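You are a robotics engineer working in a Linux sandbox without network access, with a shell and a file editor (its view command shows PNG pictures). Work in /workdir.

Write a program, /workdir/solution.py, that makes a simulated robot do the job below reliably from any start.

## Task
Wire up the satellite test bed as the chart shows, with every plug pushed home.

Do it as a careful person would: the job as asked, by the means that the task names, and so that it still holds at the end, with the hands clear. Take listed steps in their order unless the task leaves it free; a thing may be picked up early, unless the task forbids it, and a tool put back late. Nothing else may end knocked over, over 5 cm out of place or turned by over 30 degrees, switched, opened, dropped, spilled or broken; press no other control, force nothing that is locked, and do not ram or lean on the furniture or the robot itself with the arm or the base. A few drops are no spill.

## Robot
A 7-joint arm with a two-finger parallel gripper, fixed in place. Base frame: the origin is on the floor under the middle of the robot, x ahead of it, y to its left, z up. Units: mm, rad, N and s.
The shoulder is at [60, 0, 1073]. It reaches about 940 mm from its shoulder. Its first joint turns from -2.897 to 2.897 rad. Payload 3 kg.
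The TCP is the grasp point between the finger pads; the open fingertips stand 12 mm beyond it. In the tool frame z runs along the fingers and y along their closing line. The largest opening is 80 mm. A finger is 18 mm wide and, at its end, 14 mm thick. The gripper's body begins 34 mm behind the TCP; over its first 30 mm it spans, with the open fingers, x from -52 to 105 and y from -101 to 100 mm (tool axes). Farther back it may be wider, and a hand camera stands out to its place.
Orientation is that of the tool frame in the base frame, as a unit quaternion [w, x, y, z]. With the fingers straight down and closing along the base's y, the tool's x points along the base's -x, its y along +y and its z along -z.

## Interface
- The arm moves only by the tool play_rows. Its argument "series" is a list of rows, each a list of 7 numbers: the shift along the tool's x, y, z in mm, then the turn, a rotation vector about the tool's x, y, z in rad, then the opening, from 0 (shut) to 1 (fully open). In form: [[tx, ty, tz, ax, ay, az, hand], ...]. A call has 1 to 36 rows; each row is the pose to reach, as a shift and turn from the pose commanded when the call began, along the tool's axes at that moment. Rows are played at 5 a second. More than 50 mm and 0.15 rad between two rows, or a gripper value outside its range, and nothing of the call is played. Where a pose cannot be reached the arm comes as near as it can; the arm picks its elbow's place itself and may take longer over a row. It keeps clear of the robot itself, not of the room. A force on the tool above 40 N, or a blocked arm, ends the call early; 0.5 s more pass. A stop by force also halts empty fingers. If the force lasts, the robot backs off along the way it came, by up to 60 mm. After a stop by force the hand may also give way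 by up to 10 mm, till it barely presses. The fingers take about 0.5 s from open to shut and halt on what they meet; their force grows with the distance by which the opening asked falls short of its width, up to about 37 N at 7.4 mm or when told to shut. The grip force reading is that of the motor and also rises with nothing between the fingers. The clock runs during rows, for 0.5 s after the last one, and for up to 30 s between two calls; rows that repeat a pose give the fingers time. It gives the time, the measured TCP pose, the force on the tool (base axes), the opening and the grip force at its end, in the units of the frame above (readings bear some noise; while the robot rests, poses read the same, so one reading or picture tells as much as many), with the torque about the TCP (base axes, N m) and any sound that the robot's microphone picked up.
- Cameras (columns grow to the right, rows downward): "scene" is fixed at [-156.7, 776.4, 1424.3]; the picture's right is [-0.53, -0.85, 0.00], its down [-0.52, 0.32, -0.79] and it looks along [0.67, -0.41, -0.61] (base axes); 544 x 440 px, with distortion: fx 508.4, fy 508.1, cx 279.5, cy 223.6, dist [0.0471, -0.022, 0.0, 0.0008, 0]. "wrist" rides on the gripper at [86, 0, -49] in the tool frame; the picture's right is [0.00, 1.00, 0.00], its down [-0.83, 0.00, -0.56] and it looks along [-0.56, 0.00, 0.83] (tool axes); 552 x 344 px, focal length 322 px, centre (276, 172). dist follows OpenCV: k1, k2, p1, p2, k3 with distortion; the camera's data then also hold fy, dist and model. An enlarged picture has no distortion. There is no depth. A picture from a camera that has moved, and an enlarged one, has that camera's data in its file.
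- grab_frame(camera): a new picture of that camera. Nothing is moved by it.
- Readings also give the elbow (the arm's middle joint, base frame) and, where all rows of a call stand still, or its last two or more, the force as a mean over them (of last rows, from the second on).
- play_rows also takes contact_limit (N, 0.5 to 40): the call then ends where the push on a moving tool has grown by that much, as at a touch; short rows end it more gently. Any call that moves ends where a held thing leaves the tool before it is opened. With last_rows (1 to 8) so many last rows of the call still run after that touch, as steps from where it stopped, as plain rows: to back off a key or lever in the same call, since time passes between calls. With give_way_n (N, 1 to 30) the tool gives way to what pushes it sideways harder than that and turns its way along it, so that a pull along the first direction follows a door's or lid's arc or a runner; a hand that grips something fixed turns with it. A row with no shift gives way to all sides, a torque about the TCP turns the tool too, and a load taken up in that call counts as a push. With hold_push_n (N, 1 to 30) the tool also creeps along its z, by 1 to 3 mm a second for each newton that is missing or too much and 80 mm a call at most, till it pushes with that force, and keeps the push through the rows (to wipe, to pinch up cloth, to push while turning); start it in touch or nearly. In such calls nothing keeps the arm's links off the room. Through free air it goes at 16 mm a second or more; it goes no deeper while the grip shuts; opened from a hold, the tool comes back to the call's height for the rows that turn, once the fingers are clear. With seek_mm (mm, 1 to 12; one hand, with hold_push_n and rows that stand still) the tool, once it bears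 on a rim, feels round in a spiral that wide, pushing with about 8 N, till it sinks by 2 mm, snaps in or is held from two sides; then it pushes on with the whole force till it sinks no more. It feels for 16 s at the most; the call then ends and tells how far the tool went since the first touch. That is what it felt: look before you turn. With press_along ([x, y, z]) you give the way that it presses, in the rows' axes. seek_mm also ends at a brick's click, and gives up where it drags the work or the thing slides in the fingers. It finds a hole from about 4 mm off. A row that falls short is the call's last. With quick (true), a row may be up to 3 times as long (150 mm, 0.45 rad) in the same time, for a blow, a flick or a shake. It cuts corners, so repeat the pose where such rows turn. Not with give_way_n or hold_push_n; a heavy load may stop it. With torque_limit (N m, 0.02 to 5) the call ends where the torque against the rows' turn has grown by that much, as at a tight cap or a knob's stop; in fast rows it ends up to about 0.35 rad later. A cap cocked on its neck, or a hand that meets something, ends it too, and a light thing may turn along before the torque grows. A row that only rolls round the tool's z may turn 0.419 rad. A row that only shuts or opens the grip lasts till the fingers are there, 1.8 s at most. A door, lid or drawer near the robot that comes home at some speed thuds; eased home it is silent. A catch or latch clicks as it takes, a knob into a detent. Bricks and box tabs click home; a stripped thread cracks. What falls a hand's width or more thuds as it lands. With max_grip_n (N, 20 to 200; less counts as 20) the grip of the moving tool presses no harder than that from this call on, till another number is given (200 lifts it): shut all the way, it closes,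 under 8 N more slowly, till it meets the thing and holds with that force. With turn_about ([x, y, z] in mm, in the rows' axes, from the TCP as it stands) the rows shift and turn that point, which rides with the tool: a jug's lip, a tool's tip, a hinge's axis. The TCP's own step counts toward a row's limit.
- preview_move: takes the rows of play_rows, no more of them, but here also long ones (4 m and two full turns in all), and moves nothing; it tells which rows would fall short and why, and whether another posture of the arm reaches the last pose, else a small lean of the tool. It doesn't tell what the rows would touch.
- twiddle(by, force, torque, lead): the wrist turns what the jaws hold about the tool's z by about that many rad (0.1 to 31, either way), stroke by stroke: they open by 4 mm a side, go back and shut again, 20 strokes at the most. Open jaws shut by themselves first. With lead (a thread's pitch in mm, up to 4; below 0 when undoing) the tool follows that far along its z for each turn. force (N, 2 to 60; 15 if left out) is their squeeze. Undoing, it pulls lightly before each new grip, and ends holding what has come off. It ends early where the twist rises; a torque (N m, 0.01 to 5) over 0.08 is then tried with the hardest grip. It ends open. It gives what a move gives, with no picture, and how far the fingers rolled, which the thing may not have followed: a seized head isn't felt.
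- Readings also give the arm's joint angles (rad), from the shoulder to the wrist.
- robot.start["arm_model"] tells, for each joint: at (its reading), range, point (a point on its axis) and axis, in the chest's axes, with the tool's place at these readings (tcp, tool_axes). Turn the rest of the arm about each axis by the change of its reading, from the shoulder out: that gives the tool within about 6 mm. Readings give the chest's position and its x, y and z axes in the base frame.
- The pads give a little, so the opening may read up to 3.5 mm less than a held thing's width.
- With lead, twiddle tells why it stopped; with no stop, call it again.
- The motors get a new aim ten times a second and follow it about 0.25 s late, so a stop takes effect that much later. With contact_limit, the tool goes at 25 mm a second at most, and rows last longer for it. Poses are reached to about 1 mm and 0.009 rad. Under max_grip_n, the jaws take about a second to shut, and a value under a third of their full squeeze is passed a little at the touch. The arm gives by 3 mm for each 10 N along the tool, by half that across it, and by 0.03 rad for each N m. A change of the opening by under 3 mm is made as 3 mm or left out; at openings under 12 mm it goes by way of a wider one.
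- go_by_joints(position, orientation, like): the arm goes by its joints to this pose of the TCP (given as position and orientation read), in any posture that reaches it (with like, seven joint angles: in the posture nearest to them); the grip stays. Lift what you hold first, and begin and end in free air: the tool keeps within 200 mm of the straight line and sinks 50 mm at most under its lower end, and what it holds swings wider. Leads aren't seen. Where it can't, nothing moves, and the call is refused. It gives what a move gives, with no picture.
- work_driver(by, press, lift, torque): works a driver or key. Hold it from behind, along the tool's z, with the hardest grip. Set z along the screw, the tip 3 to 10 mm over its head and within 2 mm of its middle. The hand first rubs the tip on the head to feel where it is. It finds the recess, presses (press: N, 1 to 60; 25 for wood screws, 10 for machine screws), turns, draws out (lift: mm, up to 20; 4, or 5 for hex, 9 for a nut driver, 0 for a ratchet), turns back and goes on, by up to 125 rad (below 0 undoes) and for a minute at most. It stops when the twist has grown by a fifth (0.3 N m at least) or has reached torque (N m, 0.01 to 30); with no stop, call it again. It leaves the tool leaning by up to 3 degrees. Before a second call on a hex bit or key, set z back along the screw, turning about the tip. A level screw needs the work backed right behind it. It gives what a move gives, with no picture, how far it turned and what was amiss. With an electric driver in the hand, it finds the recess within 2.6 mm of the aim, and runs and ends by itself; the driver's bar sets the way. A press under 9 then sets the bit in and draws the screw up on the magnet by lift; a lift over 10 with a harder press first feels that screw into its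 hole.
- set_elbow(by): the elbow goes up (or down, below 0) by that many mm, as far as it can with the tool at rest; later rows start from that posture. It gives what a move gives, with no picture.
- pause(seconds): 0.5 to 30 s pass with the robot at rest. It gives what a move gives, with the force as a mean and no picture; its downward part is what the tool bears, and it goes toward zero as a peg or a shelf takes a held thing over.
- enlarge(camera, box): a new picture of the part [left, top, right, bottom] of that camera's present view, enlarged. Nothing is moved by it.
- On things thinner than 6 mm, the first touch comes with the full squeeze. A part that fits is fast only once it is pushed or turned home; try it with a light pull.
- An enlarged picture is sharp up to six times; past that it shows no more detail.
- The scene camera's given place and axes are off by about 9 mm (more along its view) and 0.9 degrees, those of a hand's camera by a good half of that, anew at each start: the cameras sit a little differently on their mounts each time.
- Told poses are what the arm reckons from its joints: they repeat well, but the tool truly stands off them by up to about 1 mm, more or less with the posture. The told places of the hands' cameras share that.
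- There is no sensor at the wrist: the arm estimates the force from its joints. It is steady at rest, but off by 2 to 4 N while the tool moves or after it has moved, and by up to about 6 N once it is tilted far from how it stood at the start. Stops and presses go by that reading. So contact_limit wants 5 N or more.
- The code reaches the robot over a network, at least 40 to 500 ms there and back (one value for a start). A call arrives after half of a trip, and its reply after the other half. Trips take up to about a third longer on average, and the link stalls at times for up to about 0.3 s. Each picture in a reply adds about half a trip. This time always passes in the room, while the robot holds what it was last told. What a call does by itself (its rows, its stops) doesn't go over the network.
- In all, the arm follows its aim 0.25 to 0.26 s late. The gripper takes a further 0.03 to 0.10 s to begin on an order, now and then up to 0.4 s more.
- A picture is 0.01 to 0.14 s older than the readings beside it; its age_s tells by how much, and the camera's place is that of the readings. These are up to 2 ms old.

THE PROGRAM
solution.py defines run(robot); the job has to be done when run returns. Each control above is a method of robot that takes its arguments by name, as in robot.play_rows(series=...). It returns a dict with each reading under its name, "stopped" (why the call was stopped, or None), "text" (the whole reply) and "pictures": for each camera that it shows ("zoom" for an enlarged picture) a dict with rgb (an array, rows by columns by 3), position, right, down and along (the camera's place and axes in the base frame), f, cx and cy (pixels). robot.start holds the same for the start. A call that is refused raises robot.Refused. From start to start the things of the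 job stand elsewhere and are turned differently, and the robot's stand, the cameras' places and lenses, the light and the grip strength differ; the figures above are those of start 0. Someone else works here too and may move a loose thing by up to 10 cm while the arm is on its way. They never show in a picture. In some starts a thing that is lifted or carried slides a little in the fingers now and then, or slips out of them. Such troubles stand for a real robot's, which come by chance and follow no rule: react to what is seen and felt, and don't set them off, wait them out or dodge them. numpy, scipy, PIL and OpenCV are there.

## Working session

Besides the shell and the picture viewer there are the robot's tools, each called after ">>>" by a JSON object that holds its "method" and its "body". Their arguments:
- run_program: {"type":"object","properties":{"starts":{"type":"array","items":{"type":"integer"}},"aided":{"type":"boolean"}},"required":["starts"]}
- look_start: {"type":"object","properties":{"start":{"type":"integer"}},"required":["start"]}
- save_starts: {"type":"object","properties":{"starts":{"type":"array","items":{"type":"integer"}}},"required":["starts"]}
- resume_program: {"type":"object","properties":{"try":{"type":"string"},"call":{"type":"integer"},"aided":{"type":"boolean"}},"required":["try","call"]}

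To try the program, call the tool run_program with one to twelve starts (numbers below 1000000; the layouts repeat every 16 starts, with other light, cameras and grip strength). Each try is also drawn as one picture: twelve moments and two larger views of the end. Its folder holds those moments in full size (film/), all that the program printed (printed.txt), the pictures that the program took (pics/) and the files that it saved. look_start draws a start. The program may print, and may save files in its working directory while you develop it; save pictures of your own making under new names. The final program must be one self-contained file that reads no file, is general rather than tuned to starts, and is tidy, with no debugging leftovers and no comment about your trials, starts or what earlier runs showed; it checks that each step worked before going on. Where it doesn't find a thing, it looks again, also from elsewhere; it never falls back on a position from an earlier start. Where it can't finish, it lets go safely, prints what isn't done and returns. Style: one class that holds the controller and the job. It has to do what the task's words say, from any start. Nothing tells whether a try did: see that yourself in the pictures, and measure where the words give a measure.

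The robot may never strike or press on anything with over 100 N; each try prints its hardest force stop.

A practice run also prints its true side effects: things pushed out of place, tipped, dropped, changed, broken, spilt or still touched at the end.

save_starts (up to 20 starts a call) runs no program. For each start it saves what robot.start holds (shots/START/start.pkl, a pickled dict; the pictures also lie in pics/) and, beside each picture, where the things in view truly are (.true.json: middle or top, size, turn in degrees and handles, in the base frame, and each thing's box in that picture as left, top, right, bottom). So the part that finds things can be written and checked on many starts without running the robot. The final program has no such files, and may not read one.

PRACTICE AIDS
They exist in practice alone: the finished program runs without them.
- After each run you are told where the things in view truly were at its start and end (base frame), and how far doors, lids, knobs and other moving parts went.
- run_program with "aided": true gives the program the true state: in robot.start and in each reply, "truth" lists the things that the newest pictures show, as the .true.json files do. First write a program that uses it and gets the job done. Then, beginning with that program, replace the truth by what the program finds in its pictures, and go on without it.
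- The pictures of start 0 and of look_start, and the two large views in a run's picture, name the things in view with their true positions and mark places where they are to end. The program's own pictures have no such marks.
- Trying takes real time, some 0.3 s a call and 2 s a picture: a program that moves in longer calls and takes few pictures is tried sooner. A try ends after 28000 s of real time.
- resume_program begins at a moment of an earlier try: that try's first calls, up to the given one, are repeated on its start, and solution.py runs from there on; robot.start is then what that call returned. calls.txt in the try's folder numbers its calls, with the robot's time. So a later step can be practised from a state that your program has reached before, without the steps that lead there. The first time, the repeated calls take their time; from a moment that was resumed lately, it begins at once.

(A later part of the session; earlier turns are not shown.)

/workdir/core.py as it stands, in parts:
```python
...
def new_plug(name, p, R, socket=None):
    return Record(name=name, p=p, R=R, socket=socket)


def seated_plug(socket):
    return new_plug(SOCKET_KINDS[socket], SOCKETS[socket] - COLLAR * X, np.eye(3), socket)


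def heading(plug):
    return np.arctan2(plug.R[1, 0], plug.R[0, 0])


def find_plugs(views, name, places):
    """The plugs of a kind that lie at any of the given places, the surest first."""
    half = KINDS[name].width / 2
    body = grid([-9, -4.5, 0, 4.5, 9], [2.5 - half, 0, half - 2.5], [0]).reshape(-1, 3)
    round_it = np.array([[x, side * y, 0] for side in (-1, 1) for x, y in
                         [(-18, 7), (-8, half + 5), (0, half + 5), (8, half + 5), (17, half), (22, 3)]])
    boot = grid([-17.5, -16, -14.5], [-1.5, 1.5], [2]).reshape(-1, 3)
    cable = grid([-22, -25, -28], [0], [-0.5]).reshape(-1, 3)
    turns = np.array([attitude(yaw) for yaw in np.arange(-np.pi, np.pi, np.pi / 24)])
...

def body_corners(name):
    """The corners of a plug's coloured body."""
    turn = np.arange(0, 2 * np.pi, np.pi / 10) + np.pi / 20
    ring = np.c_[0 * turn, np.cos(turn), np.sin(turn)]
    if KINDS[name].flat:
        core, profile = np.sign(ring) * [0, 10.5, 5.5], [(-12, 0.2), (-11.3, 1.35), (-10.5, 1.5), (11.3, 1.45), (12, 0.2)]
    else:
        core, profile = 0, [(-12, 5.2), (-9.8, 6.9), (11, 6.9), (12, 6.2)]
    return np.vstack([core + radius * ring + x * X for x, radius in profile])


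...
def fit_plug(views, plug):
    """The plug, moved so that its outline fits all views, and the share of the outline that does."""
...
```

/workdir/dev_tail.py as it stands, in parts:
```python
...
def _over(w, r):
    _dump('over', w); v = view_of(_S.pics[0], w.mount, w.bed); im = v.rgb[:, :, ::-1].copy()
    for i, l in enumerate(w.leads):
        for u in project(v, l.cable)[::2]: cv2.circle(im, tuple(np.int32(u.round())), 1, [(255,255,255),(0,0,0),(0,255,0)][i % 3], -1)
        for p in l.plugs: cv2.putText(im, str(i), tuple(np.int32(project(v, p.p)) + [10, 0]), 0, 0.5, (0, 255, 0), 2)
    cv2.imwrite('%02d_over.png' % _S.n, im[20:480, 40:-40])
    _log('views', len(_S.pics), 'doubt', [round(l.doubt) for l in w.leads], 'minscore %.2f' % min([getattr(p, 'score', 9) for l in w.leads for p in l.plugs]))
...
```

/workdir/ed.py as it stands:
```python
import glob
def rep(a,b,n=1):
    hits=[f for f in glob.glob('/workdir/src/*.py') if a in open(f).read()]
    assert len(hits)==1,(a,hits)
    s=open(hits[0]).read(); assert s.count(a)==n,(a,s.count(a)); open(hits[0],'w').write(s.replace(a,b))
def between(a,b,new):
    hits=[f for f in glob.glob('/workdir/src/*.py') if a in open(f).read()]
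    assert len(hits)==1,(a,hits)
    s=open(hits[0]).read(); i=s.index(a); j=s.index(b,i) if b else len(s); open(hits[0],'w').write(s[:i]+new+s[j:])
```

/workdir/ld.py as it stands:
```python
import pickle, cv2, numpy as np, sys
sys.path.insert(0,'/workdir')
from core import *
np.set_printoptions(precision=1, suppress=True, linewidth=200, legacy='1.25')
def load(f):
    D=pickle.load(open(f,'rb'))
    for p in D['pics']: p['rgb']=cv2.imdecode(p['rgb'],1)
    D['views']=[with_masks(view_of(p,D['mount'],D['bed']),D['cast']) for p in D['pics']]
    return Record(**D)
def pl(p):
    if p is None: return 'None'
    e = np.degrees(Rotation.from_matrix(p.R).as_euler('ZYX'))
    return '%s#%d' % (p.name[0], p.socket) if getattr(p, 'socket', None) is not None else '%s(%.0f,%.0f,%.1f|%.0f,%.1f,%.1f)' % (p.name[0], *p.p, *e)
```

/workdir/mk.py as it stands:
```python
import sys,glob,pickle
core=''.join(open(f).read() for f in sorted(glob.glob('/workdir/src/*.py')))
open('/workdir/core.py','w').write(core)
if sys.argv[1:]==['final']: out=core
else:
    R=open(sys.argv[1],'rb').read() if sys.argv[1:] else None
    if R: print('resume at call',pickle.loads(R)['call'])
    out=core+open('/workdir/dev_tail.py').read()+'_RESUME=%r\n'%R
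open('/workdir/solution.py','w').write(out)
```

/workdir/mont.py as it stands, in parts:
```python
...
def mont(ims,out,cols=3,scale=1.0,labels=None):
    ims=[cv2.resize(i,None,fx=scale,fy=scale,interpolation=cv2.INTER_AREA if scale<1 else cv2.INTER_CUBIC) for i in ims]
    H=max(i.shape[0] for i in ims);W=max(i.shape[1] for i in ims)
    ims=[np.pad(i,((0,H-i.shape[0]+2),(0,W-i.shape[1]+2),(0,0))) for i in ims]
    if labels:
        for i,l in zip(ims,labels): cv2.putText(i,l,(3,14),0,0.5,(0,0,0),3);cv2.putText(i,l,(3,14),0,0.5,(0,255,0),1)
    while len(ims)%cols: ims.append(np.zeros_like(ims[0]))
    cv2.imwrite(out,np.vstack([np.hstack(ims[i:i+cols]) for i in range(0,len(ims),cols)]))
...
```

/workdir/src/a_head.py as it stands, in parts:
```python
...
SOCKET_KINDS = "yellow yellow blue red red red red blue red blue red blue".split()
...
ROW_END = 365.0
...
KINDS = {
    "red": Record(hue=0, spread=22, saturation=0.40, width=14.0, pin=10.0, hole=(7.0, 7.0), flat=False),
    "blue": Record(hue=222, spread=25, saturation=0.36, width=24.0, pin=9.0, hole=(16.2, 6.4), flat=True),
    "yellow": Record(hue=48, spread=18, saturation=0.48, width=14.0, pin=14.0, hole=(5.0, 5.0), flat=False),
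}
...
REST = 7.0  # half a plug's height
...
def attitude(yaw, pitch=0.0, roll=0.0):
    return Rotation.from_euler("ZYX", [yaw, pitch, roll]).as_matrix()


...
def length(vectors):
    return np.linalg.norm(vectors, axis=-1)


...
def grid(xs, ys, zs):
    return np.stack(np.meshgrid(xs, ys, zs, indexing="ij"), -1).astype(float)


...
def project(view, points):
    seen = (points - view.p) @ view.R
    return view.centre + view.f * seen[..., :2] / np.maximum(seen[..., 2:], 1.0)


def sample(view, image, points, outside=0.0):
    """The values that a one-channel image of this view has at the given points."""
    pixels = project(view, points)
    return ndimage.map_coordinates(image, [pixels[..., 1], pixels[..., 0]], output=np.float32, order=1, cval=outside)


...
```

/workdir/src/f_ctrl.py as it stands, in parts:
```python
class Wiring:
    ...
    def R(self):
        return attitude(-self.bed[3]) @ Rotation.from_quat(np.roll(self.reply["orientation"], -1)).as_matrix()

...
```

View /workdir/v/a.png

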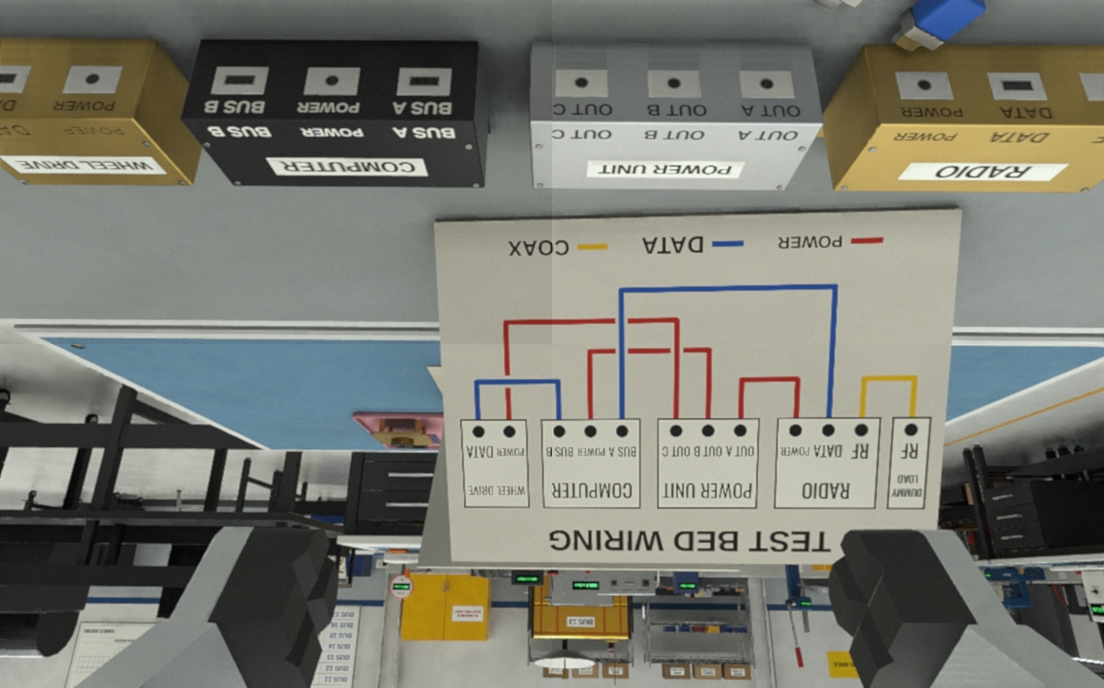

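```bash
cd /workdir && cat runs/011_start31/dbg.txt | cut -c1-250; cut -c1-260 runs/011_start31/calls.txt | grep -v enlarge | tail -22; python - <<'E'
from ld import *
D=load('runs/011_start31/01_last.pkl')
for v in D.views: print(v.p, v.R[:,2]*100)
print(D.bed, D.shoulder)
E
```

```text
   18 bed [574.4 507.3 740.3   0.8] [-4.8  4.  -4.3  5.8 -1.  -2.6] [ 98.4 102.5  99. ]
   25 links [(3, 4), (5, 8), (6, 10), (2, 7), (9, 11), (0, 1)]
   25 == cycle 1 call 24 real 19
   43 END cycles 1 real 37 []
2 2.8 s grab_frame
3 5.4 s play_rows
4 5.6 s grab_frame
5 8.2 s play_rows
6 8.4 s grab_frame
7 10.5 s play_rows
8 10.7 s grab_frame
9 12.8 s play_rows
10 12.9 s grab_frame
11 15.2 s play_rows
12 15.4 s grab_frame
13 18.0 s play_rows
14 18.2 s grab_frame
15 21.1 s play_rows
20 24.6 s play_rows
25 30.0 s play_rows
30 32.2 s play_rows
35 34.4 s play_rows
40 36.5 s play_rows
45 38.7 s play_rows
50 40.7 s play_rows
55 42.8 s play_rows
[-277.2  -35.5  284.5] [ 93.7  -0.4 -35. ]
[-278.6  -34.5  284.5] [ 93.7   0.4 -35. ]
[-279.2  -36.6  284.6] [ 93.7   0.4 -35. ]
[-279.2  -36.6  284.6] [ 93.7   0.4 -35. ]
[-281.   -33.5  283.6] [ 93.4   0.5 -35.7]
[-281.9  -37.7  281.4] [ 93.4   0.5 -35.7]
[574.4 507.3 740.3   0.8] [  60.    -0.1 1073.1]
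```

View /workdir/runs/011_start31/film.png

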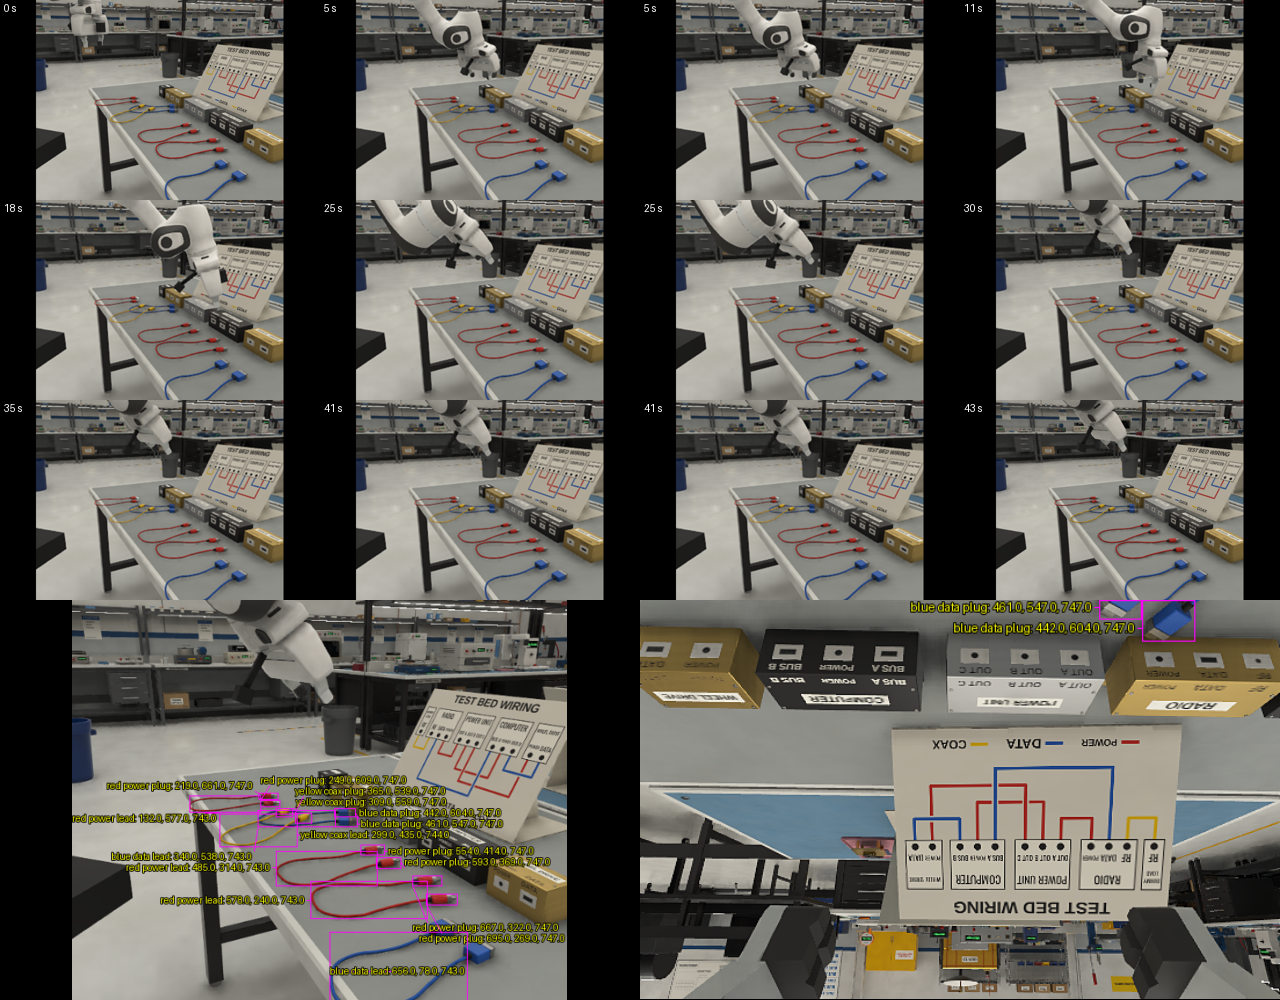

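```bash
cd /workdir && cp solution.py solution_dev_bak.py && cat > solution.py <<'E'
def run(robot):
    print(robot.start['text'][:1500]); print([k for k in robot.start]); print(robot.start['stopped'])
E
python mont.py v/a.png 2 0.75 runs/011_start21/01_over.png runs/011_start21/12_over.png runs/011_start21/13_over.png runs/011_start21/14_over.png; python mont.py v/b.png 1 0.7 runs/011_start21/13_insp.png runs/011_start21/14_insp.png; cat mont.py | head -20
```

```text
import sys,cv2,numpy as np
def mont(ims,out,cols=3,scale=1.0,labels=None):
    ims=[cv2.resize(i,None,fx=scale,fy=scale,interpolation=cv2.INTER_AREA if scale<1 else cv2.INTER_CUBIC) for i in ims]
    H=max(i.shape[0] for i in ims);W=max(i.shape[1] for i in ims)
    ims=[np.pad(i,((0,H-i.shape[0]+2),(0,W-i.shape[1]+2),(0,0))) for i in ims]
    if labels:
        for i,l in zip(ims,labels): cv2.putText(i,l,(3,14),0,0.5,(0,0,0),3);cv2.putText(i,l,(3,14),0,0.5,(0,255,0),1)
    while len(ims)%cols: ims.append(np.zeros_like(ims[0]))
    cv2.imwrite(out,np.vstack([np.hstack(ims[i:i+cols]) for i in range(0,len(ims),cols)]))
if __name__=='__main__':
    out,cols,scale=sys.argv[1],int(sys.argv[2]),float(sys.argv[3]); fs=sys.argv[4:]
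    mont([cv2.imread(f) for f in fs],out,cols,scale,[f.split('/')[-1][:-4] for f in fs])
```

>>> {"method": "resume_program", "body": {"try": "011_start31", "call": 25}}

```text
start 31: the program ran to its end; ended at 30 s after 0 calls; force stops 0; side effects: none; picture: runs/012_start31/film.png
truly, at the start (base frame, mm): yellow coax lead middle [299.0, 435.0, 744.0]; yellow coax plug middle [309.0, 559.0, 747.0], turned -18.0 degrees; yellow coax plug middle [365.0, 539.0, 747.0], turned -19.0 degrees; red power lead middle [132.0, 577.0, 743.0]; red power plug middle [219.0, 661.0, 747.0], turned -60.0 degrees; red power plug middle [249.0, 609.0, 747.0], turned -60.0 degrees; red power lead middle [485.0, 314.0, 743.0]; red power plug middle [554.0, 414.0, 747.0], turned -49.0 degrees; red power plug middle [593.0, 369.0, 747.0], turned -49.0 degrees; red power lead middle [578.0, 240.0, 743.0]; red power plug middle [667.0, 322.0, 747.0], turned -62.0 degrees; red power plug middle [695.0, 269.0, 747.0], turned -62.0 degrees; blue data lead middle [340.0, 538.0, 743.0]; blue data plug middle [442.0, 604.0, 747.0], turned -72.0 degrees; blue data plug middle [461.0, 547.0, 747.0], turned -72.0 degrees; blue data lead middle [656.0, 78.0, 743.0]
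truly, at the end (base frame, mm): yellow coax lead middle [299.0, 435.0, 744.0]; yellow coax plug middle [309.0, 559.0, 747.0], turned -18.0 degrees; yellow coax plug middle [365.0, 539.0, 747.0], turned -19.0 degrees; red power lead middle [132.0, 577.0, 743.0]; red power plug middle [219.0, 661.0, 747.0], turned -60.0 degrees; red power plug middle [249.0, 609.0, 747.0], turned -60.0 degrees; red power lead middle [485.0, 314.0, 743.0]; red power plug middle [554.0, 414.0, 747.0], turned -49.0 degrees; red power plug middle [593.0, 369.0, 747.0], turned -49.0 degrees; red power lead middle [578.0, 240.0, 743.0]; red power plug middle [667.0, 322.0, 747.0], turned -62.0 degrees; red power plug middle [695.0, 269.0, 747.0], turned -62.0 degrees; blue data lead middle [340.0, 538.0, 743.0]; blue data plug middle [442.0, 604.0, 747.0], turned -72.0 degrees; blue data plug middle [461.0, 547.0, 747.0], turned -72.0 degrees; blue data lead middle [656.0, 78.0, 743.0]
time: 30.0
position: [471.4, 360.2, 1029.8]
orientation: [0.284, -0.365, 0.879, 0.115]
ft_force: [-1.2, -0.1, 1.0]
wrist_torque: [-0.09, -0.09, -0.04]
finger_gap: 79.9
gripper_force: 0.1
joint angles: [1.782, 0.361, -1.367, 2.093, -2.086, -0.565, 2.087]
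elbow: [112.0, 141.1, 1363.0]
out of reach, approached as far as the arm can: row 1 (row 1: joint 6, 7 at its end (1 is at the shoulder); short by 5.0 mm and 0.017 rad)
joints allow a turn about the tool's z of: [0.0, -6.283]
chest position: [-0.0, -0.1, 1073.1]
chest axes: [[1.0, 0.0001, 0.0], [-0.0001, 1.0, 0.0], [0.0, 0.0, 1.0]]
['stopped', 'text', 'time', 'position', 'orientation', 'ft_force', 'wrist_torque', 'finger_gap', 'gripper_force', 'joint angles', 'elbow', 'out of reach, approached as far as the arm can', "joints allow a turn about the tool's z of", 'chest position', 'chest axes', 'pictures', 'arm_model']
None
```

View /workdir/v/a.png

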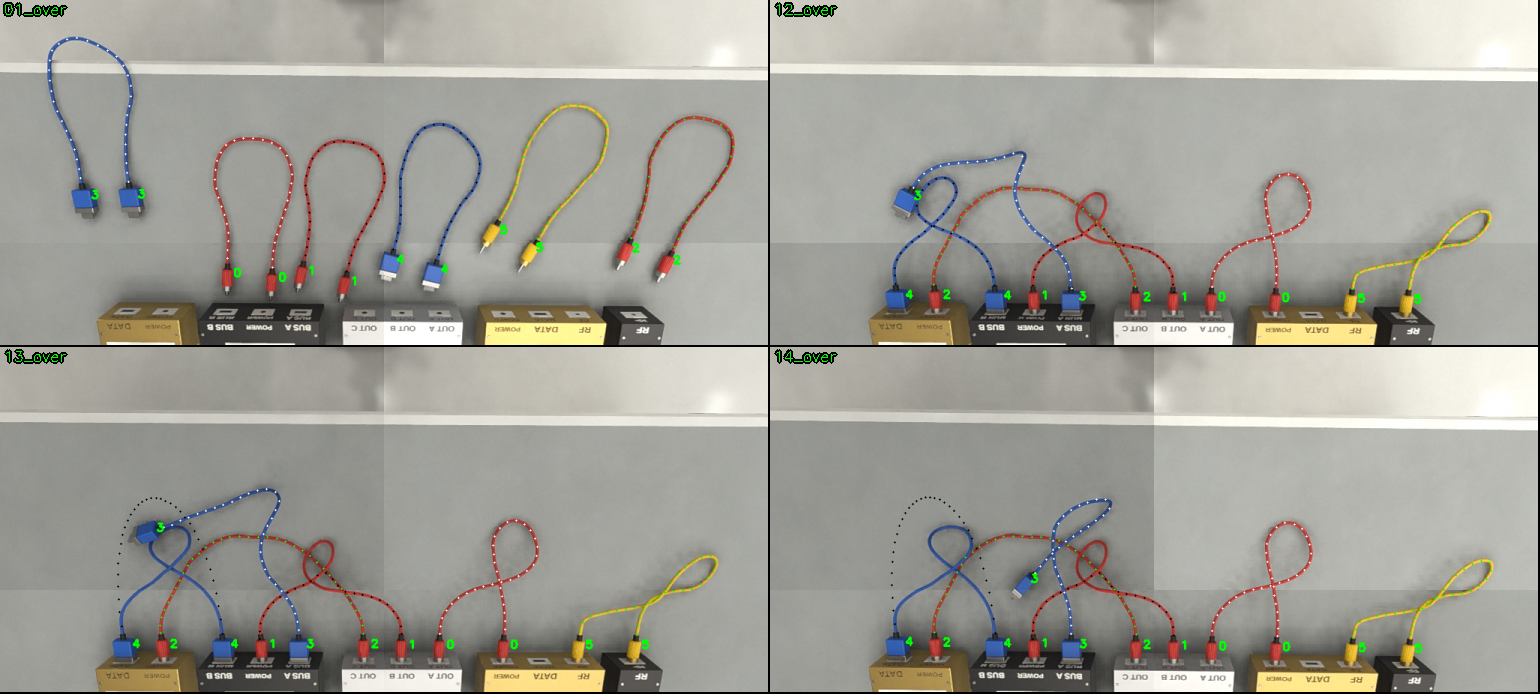

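View /workdir/v/b.png

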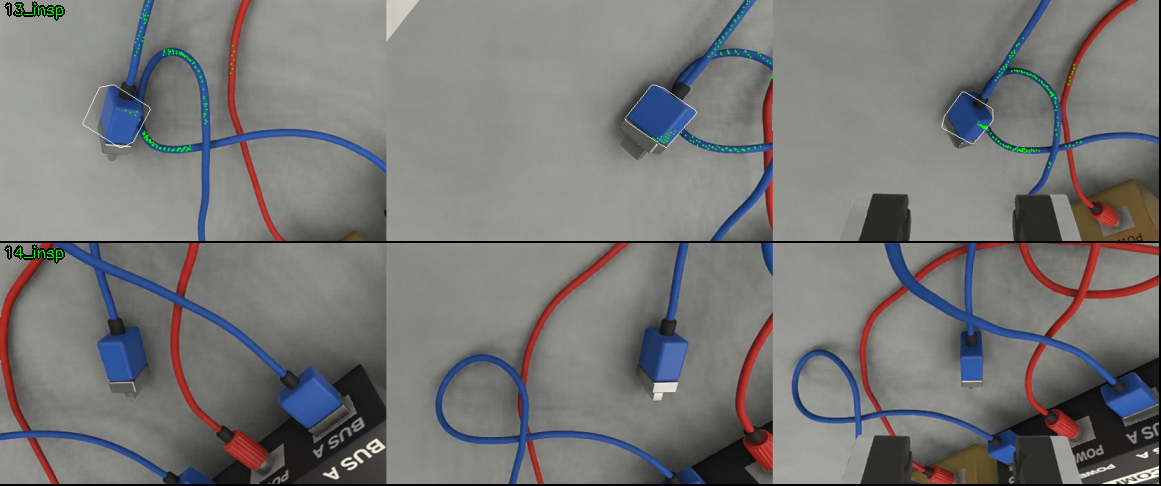

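```bash
cd /workdir && awk '/connect.*-> (7|2)$/{p=1} /== cycle/{if(p)print; p=0} p' runs/011_start23/dbg.txt | sed 's/the force on the tool changed by as much as was asked; the commanded pose now lies on the r[a-z ]*/G/' | cut -c1-190 | head -60
```

```text
  111  connect b(-30,188,7.0|-15,0.0,0.0) -> 2
  124  inspect b(-29,189,6.8|-11,1.5,2.6) 45
  124  grip ('cost 0.3', '', 'tilt=0.28 floor=1.2 opening=32') 0.1s
  135   boot [-12.62, -0.12, 4.18] gap 23.1 41.1
  142   boot [-12.99, 0.32, 4.32] gap 23.1 40.8
  148   P [-6.9  0.7 -1. ]
  150     [-6.3  0.7 -1. ]F-26,-3,3
  151     [-6.3  0.7 -0.9]F-33,-4,3
  155     [-6.2  0.7 -0.9]F-31,-3,2
  159     [-6.2  0.7 -1. ]F-29,-1,2
  160     [-6.1  0.7 -0.8]F-6,2,-2
  160   boot [-12.9, 0.15, 4.1] gap 23.1 41.2
  162   boot [-12.67, 0.22, 3.82] gap 23.1 41.4
  165   ! move to [-25.9 212.2  40.8] at [-30.  212.8  40.8] {'step': 1.2, 'guard': 7} stopped in row 7: GNone F [-1.1, 0.0, 1.1] gap 23.1
  165   P [-9.1  0.3  1.3]
  167     [-9.1  0.3  1.3]F-24,-3,4
  171     [-8.9  0.6  1.1]F-31,-2,2
  175     [-2.4  0.7  0. ]F-9,-0,-3
  178     SNAP[ 0.8  0.4 -0.1]F-23,-3,-1
  180     [ 0.9  0.4 -0.1]F-4,2,-4
  189   out 2 0.27
  189 == cycle 3 call 120 real 183
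  568  connect b(-42,128,7.0|-15,0.0,0.0) -> 7
  579  inspect b(-41,131,7.1|-13,0.0,0.0) 24
  579  grip ('cost 0.0', '', 'floor=1.2 opening=32') 0.0s
  592   boot [-12.38, 0.09, 3.91] gap 23.1 41.2
  607   boot [-12.24, 0.2, 3.96] gap 23.1 40.9
  616   ! move to [ -22.8 -107.4   35.5] at [ -24.  -107.6   35.8] {'step': 1.2, 'guard': 7} stopped in row 7: GNone F [-0.6, 1.3, -0.4] gap 23.1
  616   P [-6.2 -0.1  0.1]
  618     SNAP[-1.1 -0.2  0.1]F-9,1,-0
  619     [-1.1 -0.2  0. ]F-5,0,-2
  628   out 7 0.99
  636   P [ -39.8 -107.3   39.1]
  639     [ -38.6 -107.9   39.3]F-25,1,5
  640     [ -38.5 -107.9   39.6]F-28,0,4
  644     [ -38.5 -107.9   39.6]F-31,1,4
  648     [ -38.5 -107.9   39.7]F-31,1,2
  649     [ -38.8 -107.6   39.7]F-4,-1,-2
  654   ! press_home [ -39.9 -106.4  110.1]
  658   out 7 0.34
  658 == cycle 10 call 424 real 721
```

```bash
cd /workdir && awk '/== cycle 7 /{p=1} /== cycle 9 /{p=0} p' runs/011_start23/dbg.txt | sed 's/the force on the tool changed by as much as was asked; the commanded pose now lies on the r[a-z ]*/G/' | cut -c1-190 | head -60; ls runs/011_start23 | grep -E '^0[78]' | tr '\n' ' '; python mont.py v/a.png 3 0.6 runs/011_start23/07_over.png runs/011_start23/08_over.png $(ls runs/011_start23/07_hand* | head -3)
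```

```text
  412 == cycle 7 call 264 real 429
  416 views 1 doubt [2, 3, 2, 4, 2, 2] minscore 1.51
  416  connect r(-160,-120,7.0|45,0.0,0.0) -> 6
  427  inspect r(-159,-120,6.8|45,0.0,0.0) 95
  427  grip ('cost 0.0', '', 'floor=1.2 opening=22') 0.0s
  440   boot [-6.09, -0.04, 5.09] gap 12.5 41.1
  450   boot [-5.87, 0.1, 4.95] gap 12.5 41.2
  462   ! move to [-22.7 -22.4  35.3] at [-30.  -22.4  35.6] {'step': 1.2, 'guard': 7} stopped in row 6: GNone F [0.4, 2.3, -0.3] gap 12.5
  463   boot [-5.49, -0.0, 5.2] gap 12.5 41.1
  466   ! move to [-22.7 -22.5  37.4] at [-31.3 -22.4  37.8] {'step': 1.2, 'guard': 7} stopped in row 6: GNone F [0.3, 1.7, 1.4] gap 12.8
  467   boot [-5.49, 0.28, 5.42] gap 12.8 41.2
  472   ! move to [-22.7 -22.6  34.9] at [-31.6 -22.5  33.9] {'step': 1.2, 'guard': 7} stopped in row 4: GNone F [0.0, 0.4, 4.8] gap 12.5
  473   boot [-5.78, 0.26, 5.05] gap 12.5 40.5
  482   ! move to [-22.7 -21.9  35.6] at [-30.6 -21.9  35.5] {'step': 1.2, 'guard': 7} stopped in row 4: GNone F [2.2, 1.5, 2.8] gap 12.5
  483   boot [-5.76, 0.08, 5.63] gap 12.5 41.1
  492   ! move to [-22.7 -23.   35.5] at [-30.2 -23.   35.5] {'step': 1.2, 'guard': 7} stopped in row 4: GNone F [0.3, 0.6, 2.3] gap 12.5
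  495   ! FAILED insert gap 12.5
  512   ! put_down [-80.9 -47.3 179.5]
  512 == cycle 8 call 335 real 562
  515 views 1 doubt [2, 2, 2, 4, 2, 2] minscore 1.52
  515  connect r(-74,-48,7.0|37,0.0,0.0) -> 6
  526  inspect r(-74,-48,7.1|40,0.0,0.0) 0
  526  grip ('cost 0.3', '', 'tilt=0.28 floor=1.2 opening=22') 0.0s
  537   boot [-12.92, -0.06, 3.89] gap 12.5 41.0
  543   boot [-12.9, -0.25, 4.03] gap 12.5 40.9
  550   ! move to [-24.8 -22.4  37.3] at [-26.8 -22.5  38. ] {'step': 1.2, 'guard': 7} stopped in row 8: GNone F [-0.1, 0.5, 1.3] gap 12.5
  550   P [-7.  -0.1  0.3]
  552     [-4.6 -0.2  0.2]F-17,-0,2
  554     SNAP[-0.3 -0.1  0.2]F-18,-0,1
  555     [-0.3 -0.2  0.3]F-4,1,-1
  564   out 6 0.08
07_hand015.png 07_hand016.png 07_hand017.png 07_hand018.png 07_hand019.png 07_hand020.png 07_insp.pkl 07_insp.png 07_over.pkl 07_over.png 07_state.pkl 08_hand021.png 08_hand022.png 08_insp.pkl 08_insp.png 08_over.pkl 08_over.png 08_state.pkl 
```

View /workdir/v/a.png

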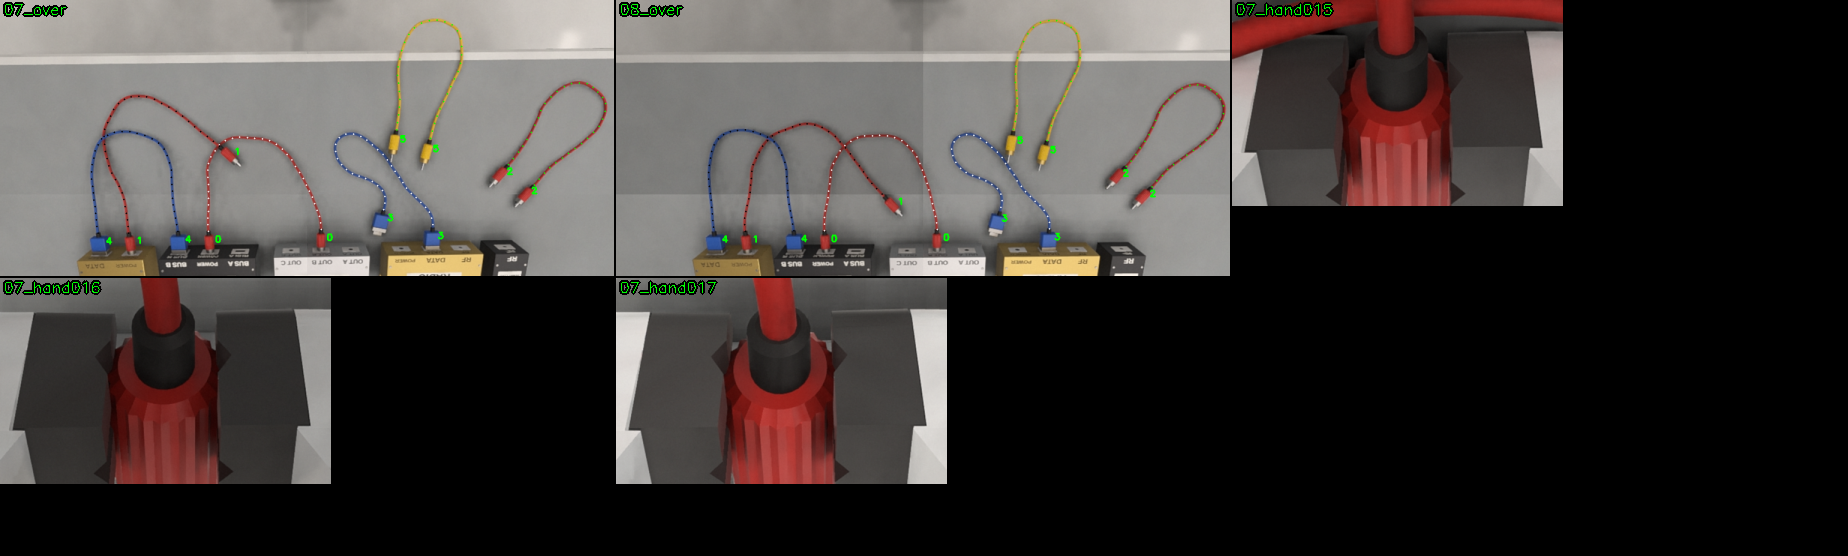

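```bash
cd /workdir && python - <<'E'
import re,glob,numpy as np
np.set_printoptions(precision=1, suppress=True, linewidth=200)
for f in sorted(glob.glob('runs/009_*/dbg.txt')+glob.glob('runs/01[01]_*/dbg.txt')):
    t=open(f).read(); B=[]
    for c in t.split('== cycle')[1:]:
        k=re.search(r'connect (\w)',c); b=re.findall(r'boot (\[.*?\]|None)',c)
        if k and b: B.append((k[1],eval(b[0]),eval(b[1]) if len(b)>1 else None))
    print(f); print(' '.join('%s%s'%(k,'-' if b is None else '(%.1f,%.1f)'%(b[0],b[2])) for k,b,_ in B))
E
```

```text
runs/009_start3/dbg.txt
r(-13.5,4.9) r(-13.7,4.8) r(-13.1,5.0) r(-13.8,4.6) r(-13.9,5.6) b- b(-13.8,4.8) b(-13.4,4.6) r(-14.7,4.1) r(-13.4,5.0) y(-14.4,4.5) b(-13.4,4.6) r(-14.1,4.9) b(-13.4,4.4) y(-17.5,4.6)
runs/010_start10/dbg.txt
r(-12.8,4.4) b(-12.7,4.2) r(-12.0,4.2) r(-12.3,4.0) r(-12.5,4.2) b(-12.2,4.2) b(-12.2,4.1) r(-12.3,3.5) y(-12.8,4.0) b(-12.2,3.8) r(-12.3,4.2) y(-13.4,4.2)
runs/010_start12/dbg.txt
r(-13.1,4.2) r(-12.7,4.5) r(-12.5,4.0) r(-12.6,4.5) r(-12.2,3.7) b(-12.5,3.9) b(-14.2,4.2) y(-14.0,4.3) b(-12.6,4.0) r(-12.6,4.6) b(-12.8,3.6) y(-13.2,4.2) b(-12.6,4.0)
runs/011_start16/dbg.txt
y(-15.0,4.2) b(-12.9,4.0) r(-12.6,4.1) b(-13.3,4.0) r(-12.9,3.9) r(-13.1,4.3) b(-13.2,4.5) r(-13.2,4.3) r(-12.6,4.1) r(-12.6,4.0) b(-13.0,3.8) y(-15.3,3.9)
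runs/011_start21/dbg.txt
r(-12.2,3.9) b(-12.3,3.9) y(-13.2,4.2) r(-12.6,4.0) r(-12.5,3.9) b(-12.4,3.6) r(-12.6,3.9) r(-12.9,3.7) r(-12.6,3.5) b(-12.6,4.1) y(-13.9,4.1)
runs/011_start23/dbg.txt
r(-13.2,4.4) b(-12.6,4.2) r(-11.8,3.6) b(-12.3,3.6) b(-12.2,4.2) r(-12.2,4.3) r(-6.1,5.1) r(-12.9,3.9) b(-12.4,3.9) y(-12.7,4.2) r(-12.4,4.3) r(-12.2,4.1) y(-13.1,4.0)
runs/011_start31/dbg.txt
```

```bash
cd /workdir && cp solution_dev_bak.py solution.py && python - <<'E'
from ed import *
between('def find_plugs(','def body_corners(','''def plug_scores(views, name, places, turns, half):
    """How much the views look like a plug of this half width with its boot and cable, for each place and turn."""
    body = grid([-9, -4.5, 0, 4.5, 9], [2.5 - half, 0, half - 2.5], [0]).reshape(-1, 3)
    round_it = np.array([[x, side * y, 0] for side in (-1, 1) for x, y in
                         [(-18, 7), (-8, half + 5), (0, half + 5), (8, half + 5), (17, half), (22, 3)]])
    boot = grid([-17.5, -16, -14.5], [-1.5, 1.5], [2]).reshape(-1, 3)
    cable = grid([-22, -25, -28], [0], [-0.5]).reshape(-1, 3)
    body, round_it, boot, cable = (places[:, None, None] + part @ turns.swapaxes(1, 2)
                                   for part in (body, round_it, boot, cable))
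    filled = score = 0
    for view in views:
        own = view.masks[name]
        filled += sample(view, (own + view.coloured) / 2, body).mean(-1) / len(views)
        score += (0.4 * sample(view, view.black, boot).mean(-1) + 0.15 * sample(view, own, cable).mean(-1)
                  - 0.4 * sample(view, own, round_it).mean(-1)) / len(views)
    return score + filled - 2 * np.maximum(0, 0.75 - filled)


def find_plugs(views, name, places):
    """What may be plugs of a kind at any of the given places, each with its score, the surest first."""
    round_each = places[:, None] + grid([-4, 0, 4], [-4, 0, 4], [0]).reshape(-1, 3)
    shown = np.array([sample(view, view.masks[name], round_each).mean(-1) for view in views])
    places = places[(shown.mean(0) > 0.45) & (shown.min(0) > 0.2)]
    turns = np.array([attitude(yaw) for yaw in np.arange(-np.pi, np.pi, np.pi / 24)])
    half = KINDS[name].width / 2
    scores = np.max([plug_scores(views, name, places, turns, seen) - 0.1 * (seen < half) for seen in {half, REST}], 0)
    found = []
    while scores.size and scores.max() > 0.6:
        k, turn = np.unravel_index(scores.argmax(), scores.shape)
        found.append((scores.max(), new_plug(name, places[k], turns[turn])))
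        scores[length(places - places[k]) < half + 7] = 0
    return found


''')
E
python mk.py; cat > t6.py <<'E'
from ld import *
import glob,time
for f in sorted(sum([glob.glob(a) for a in sys.argv[1:]],[])):
    D=load(f); t=time.time()
    near = D.plug.p + grid(np.arange(-20, 21, 2), np.arange(-20, 21, 2), np.arange(0,33,4)).reshape(-1, 3)
    c=find_plugs(D.views,D.plug.name,near); t1=time.time()-t
    out=[]
    for s,p in c[:1]:
        for roll in ((0,0.8,-0.8,np.pi/2) if p.name=='blue' else (0,)):
            q,sh=fit_plug(D.views,new_plug(p.name,p.p,attitude(heading(p),0,roll))); out.append('%s %.2f'%(pl(q) if sh>0.45 or not roll else '',sh))
            if sh>0.7: break
    print(f[9:-9],[round(s,2) for s,p in c],*out,'%.1f %.1f'%(t1,time.time()-t))
E
python t6.py 'runs/011_start21/0?_insp.pkl' 'runs/011_start21/1[0-4]_insp.pkl' 'runs/009_start3/*_insp.pkl'
```

```text
start3/01 [1.45, 0.75] r(-168,-214,7.0|-22,-0.0,-0.0) 0.85 0.1 0.2
start3/02 [1.45, 0.68] r(-81,-286,7.2|1,-0.3,0.0) 0.85 0.1 0.2
start3/03 [1.42, 0.67] y(-50,143,7.0|27,-0.6,-0.0) 0.73 0.1 0.2
start3/04 [1.45, 0.65] r(-34,-67,7.1|2,-0.5,-0.0) 0.82 0.1 0.2
start3/05 [1.45, 0.7] r(-80,-7,7.4|3,0.2,0.0) 0.85 0.1 0.2
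start3/06 [1.45, 0.67] r(-129,-167,7.2|31,-0.1,0.0) 0.85 0.1 0.1
start3/07 [1.07, 0.68] b(-155,-198,7.3|18,0.9,-0.2) 0.69  0.43  0.32  0.03 0.5 0.7
start3/08 [1.45, 0.8] b(-119,-187,7.2|1,0.1,0.5) 0.91 0.5 0.6
start3/09 [1.45, 0.77] b(-175,-336,7.1|-54,-0.1,-0.4) 0.92 0.5 0.6
start3/10 [1.45, 0.69] r(-32,-123,7.6|-14,-0.4,0.0) 0.84 0.1 0.2
start3/11 [1.46, 0.76] b(-131,36,7.1|-18,0.4,1.1) 0.91 0.6 0.6
start3/12 [1.41, 0.73, 0.7] y(-33,138,7.2|38,-0.4,-0.0) 0.71 0.1 0.2
start3/13 [1.47, 0.65] r(-150,289,7.1|-16,0.1,-0.0) 0.85 0.1 0.2
start3/14 [1.43, 0.68] y(-75,198,7.2|34,-0.1,-0.0) 0.72 0.1 0.2
start3/15 [1.41, 0.68, 0.67] y(-33,137,7.5|38,-0.6,-0.0) 0.73 0.1 0.2
start3/16 [1.42, 0.81] b(-103,27,6.9|-20,0.9,-2.2) 0.73 0.5 0.6
start3/17 [1.45, 0.68] r(-125,329,7.0|73,0.9,-0.0) 0.87 0.1 0.2
start3/18 [1.32, 0.81, 0.71] y(-54,240,7.2|-26,-0.4,0.0) 0.63 0.2 0.3
start3/19 [1.32, 0.87, 0.79] y(-54,240,7.0|-26,-0.1,-0.0) 0.63 0.2 0.3
start3/20 [1.39, 1.29, 0.84, 0.74, 0.64] y(-31,236,7.1|-7,-0.5,0.0) 0.71 0.2 0.3
start3/21 [1.47, 1.47, 0.88, 0.76, 0.73, 0.7, 0.68] y(-30,258,6.4|15,1.2,0.0) 0.50 0.4 0.5
start3/22 [1.41, 0.74, 0.63] y(-78,257,7.1|26,-0.4,-0.0) 0.73 0.1 0.2
start3/23 [1.29, 0.78] b(-107,89,7.4|46,0.0,-1.7) 0.67 b(-107,89,7.4|46,-0.1,-1.8) 0.68  0.38  0.32 0.5 0.8
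start3/24 [1.42, 0.67] y(-76,261,7.1|31,-0.4,0.0) 0.73 0.1 0.2
start3/25 [1.42, 0.67] y(-76,261,7.2|31,-0.4,0.0) 0.72 0.1 0.2
start3/26 [1.43, 0.67] y(-77,261,7.0|31,-0.7,-0.0) 0.72 0.1 0.2
start3/27 [1.42, 0.67] y(-76,260,7.2|31,-0.6,0.0) 0.73 0.1 0.2
start21/01 [1.55, 0.65] r(-41,-209,7.1|-6,-0.1,-0.0) 0.85 0.1 0.2
start21/02 [1.53, 0.75] b(-49,70,7.1|-13,1.0,0.1) 0.90 0.6 0.6
start21/03 [1.51, 0.7, 0.64] y(-105,144,6.8|-26,-0.1,-0.0) 0.73 0.1 0.2
start21/04 [1.55, 0.72] r(-44,-111,7.0|5,-0.4,0.0) 0.85 0.1 0.2
start21/05 [1.55, 0.81] r(-27,-39,7.2|-5,-0.1,-0.0) 0.87 0.1 0.2
start21/06 [1.52, 0.76] b(-68,-21,7.3|30,0.8,0.2) 0.91 0.6 0.7
start21/07 [1.55, 0.77] r(-32,-154,7.0|19,-0.3,0.0) 0.82 0.1 0.2
start21/08 [1.55, 1.09] r(-64,382,7.0|-17,0.6,-0.0) 0.87 0.2 0.2
start21/09 [1.55, 0.7] r(-77,293,7.0|41,-0.0,-0.0) 0.85 0.1 0.2
start21/10 [1.53, 0.76] b(-147,-383,7.0|2,0.6,-0.5) 0.91 0.6 0.6
start21/11 [1.51, 0.75, 0.75] y(-72,202,6.8|-50,-0.2,-0.0) 0.72 0.1 0.2
start21/12 [1.49, 0.87] b(-146,-318,7.1|-28,1.5,0.6) 0.82 0.8 0.8
start21/13 [1.41, 0.65, 0.63] b(-170,-293,15.7|-79,-8.7,10.9) 0.48 b(-169,-293,14.0|-73,-0.1,57.5) 0.83 0.8 0.9
start21/14 [1.33, 0.65] b(-99,-168,12.6|-43,-0.8,-31.7) 0.27  0.26  0.28 b(-101,-167,11.9|-43,-0.2,90.1) 0.88 0.6 0.8
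```

```bash
cd /workdir && python - <<'E'
from ed import *
rep('''        scores[length(places - places[k]) < half + 7] = 0''','''        scores[(abs((places - places[k]) @ turns[turn]) < [26, half + 6, 40]).all(1)] = 0''')
E
python mk.py; cat > t7.py <<'E'
from ld import *
import glob,time
places = grid(np.arange(-340, 100, 2), np.arange(-620, 620, 2), [REST]).reshape(-1, 3)
places = places[(places[:, 0] < -6) | (abs(places[:, 1]) > ROW_END)]
for d in sys.argv[1:]:
  out=[]
  for f in sorted(glob.glob(d+'/*_over.pkl'))[:27]:
    if '21' in d and int(f[-11:-9])>14: break
    D=load(f); view=D.views[0]
    clear = np.ones(len(places), bool)
    seated=[seated_plug(s) for s in D.seated]
    for plug in seated:
        behind = view.p + (plug.p - view.p) * (view.p[2] - REST) / (view.p[2] - plug.p[2])
        clear &= length(places - behind) > 14
    lo,hi=9,0
    for n in KINDS:
        c=[s for s,p in find_plugs([view],n,places[clear])]+[0]*7; k=SOCKET_KINDS.count(n)-sum(p.name==n for p in seated)
        if k: lo=min(lo,c[k-1]); hi=max(hi,c[k])
    out.append('%.2f/%.2f'%(lo,hi))
  print(d,*out)
E
python t7.py runs/009_start3 runs/010_* runs/011_start{16,21,23}
```

```text
runs/009_start3 1.34/0.69 1.35/0.00 1.36/0.00 1.37/0.00 1.35/0.00 1.37/0.00 1.19/0.00 1.33/0.00 1.35/0.86 1.36/1.07 1.34/1.07 1.41/1.09 1.40/1.04 1.40/1.07 1.40/1.05 1.40/1.09 1.41/1.04 1.54/1.09 1.54/1.06 1.49/1.05 1.19/1.08 1.49/1.08 1.49/1.01 1.55/0.00 1.53/0.00 1.54/0.00 1.54/0.00
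runs/010_start10 1.50/0.00 1.51/0.00 1.49/0.00 1.31/0.87 1.47/0.00 1.50/0.76 1.47/0.66 1.50/0.73 1.48/0.78 1.46/0.79 1.53/0.00 1.49/0.00 9.00/0.00 9.00/0.00
runs/010_start12 1.48/0.00 1.51/0.00 1.33/0.00 1.32/0.00 1.44/0.63 1.44/0.00 1.47/0.69 1.49/0.83 1.48/0.83 1.47/0.79 1.52/0.79 1.50/1.10 1.49/1.04 1.46/1.00 1.49/0.87 1.55/0.80 9.00/0.00
runs/011_start16 1.48/0.98 1.49/0.98 1.48/0.92 1.52/0.80 1.54/0.85 1.52/0.69 1.50/0.68 1.48/0.67 1.54/0.67 1.54/0.68 1.53/0.67 1.55/0.66 1.55/0.00 9.00/0.00
runs/011_start21 1.49/0.00 1.53/0.00 1.51/0.70 1.52/0.72 1.53/0.73 1.53/0.72 1.48/0.76 1.49/0.75 1.48/0.76 1.49/0.77 1.52/0.77 1.52/0.76 1.51/0.76 1.44/0.74
runs/011_start23 1.18/0.64 1.24/1.07 1.19/0.93 1.24/0.64 1.51/0.79 1.49/0.79 1.51/0.80 1.52/0.77 1.47/0.78 1.53/0.00 1.45/0.00 1.47/0.70 1.45/0.00 1.49/0.00 9.00/0.00
```

```bash
cd /workdir && cat > t8.py <<'E'
from ld import *
places = grid(np.arange(-340, 100, 2), np.arange(-620, 620, 2), [REST]).reshape(-1, 3)
places = places[(places[:, 0] < -6) | (abs(places[:, 1]) > ROW_END)]
ims=[]
for f in sys.argv[1:]:
    D=load(f); view=D.views[0]
    clear = np.ones(len(places), bool)
    seated=[seated_plug(s) for s in D.seated]
    for plug in seated:
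        behind = view.p + (plug.p - view.p) * (view.p[2] - REST) / (view.p[2] - plug.p[2])
        clear &= length(places - behind) > 14
    for n in KINDS:
        for s,p in find_plugs([view],n,places[clear]):
            if 0.9<s<1.25:
                print(f,pl(p),round(s,2)); u=np.int32(project(view,p.p)); ims.append(view.rgb[max(0,u[1]-40):u[1]+40,max(0,u[0]-40):u[0]+40,::-1].copy())
from mont import mont
mont(ims,'v/a.png',7,2.5)
E
python t8.py runs/009_start3/{12,21}_over.pkl runs/010_start12/12_over.pkl runs/011_start16/01_over.pkl runs/011_start23/02_over.pkl
```

```text
runs/009_start3/12_over.pkl b(-10,-336,7.0|30,0.0,0.0) 1.09
runs/009_start3/12_over.pkl b(-12,-202,7.0|30,0.0,0.0) 0.98
runs/009_start3/21_over.pkl b(-10,-336,7.0|30,0.0,0.0) 1.08
runs/009_start3/21_over.pkl b(-12,-202,7.0|30,0.0,0.0) 1.0
runs/009_start3/21_over.pkl y(-36,264,7.0|-135,0.0,0.0) 1.19
runs/010_start12/12_over.pkl y(-90,238,7.0|-158,0.0,0.0) 1.1
runs/011_start16/01_over.pkl r(-182,-198,7.0|157,0.0,0.0) 0.98
runs/011_start23/02_over.pkl r(-132,-230,7.0|30,0.0,0.0) 1.24
runs/011_start23/02_over.pkl r(-192,-194,7.0|-165,0.0,0.0) 1.07
```

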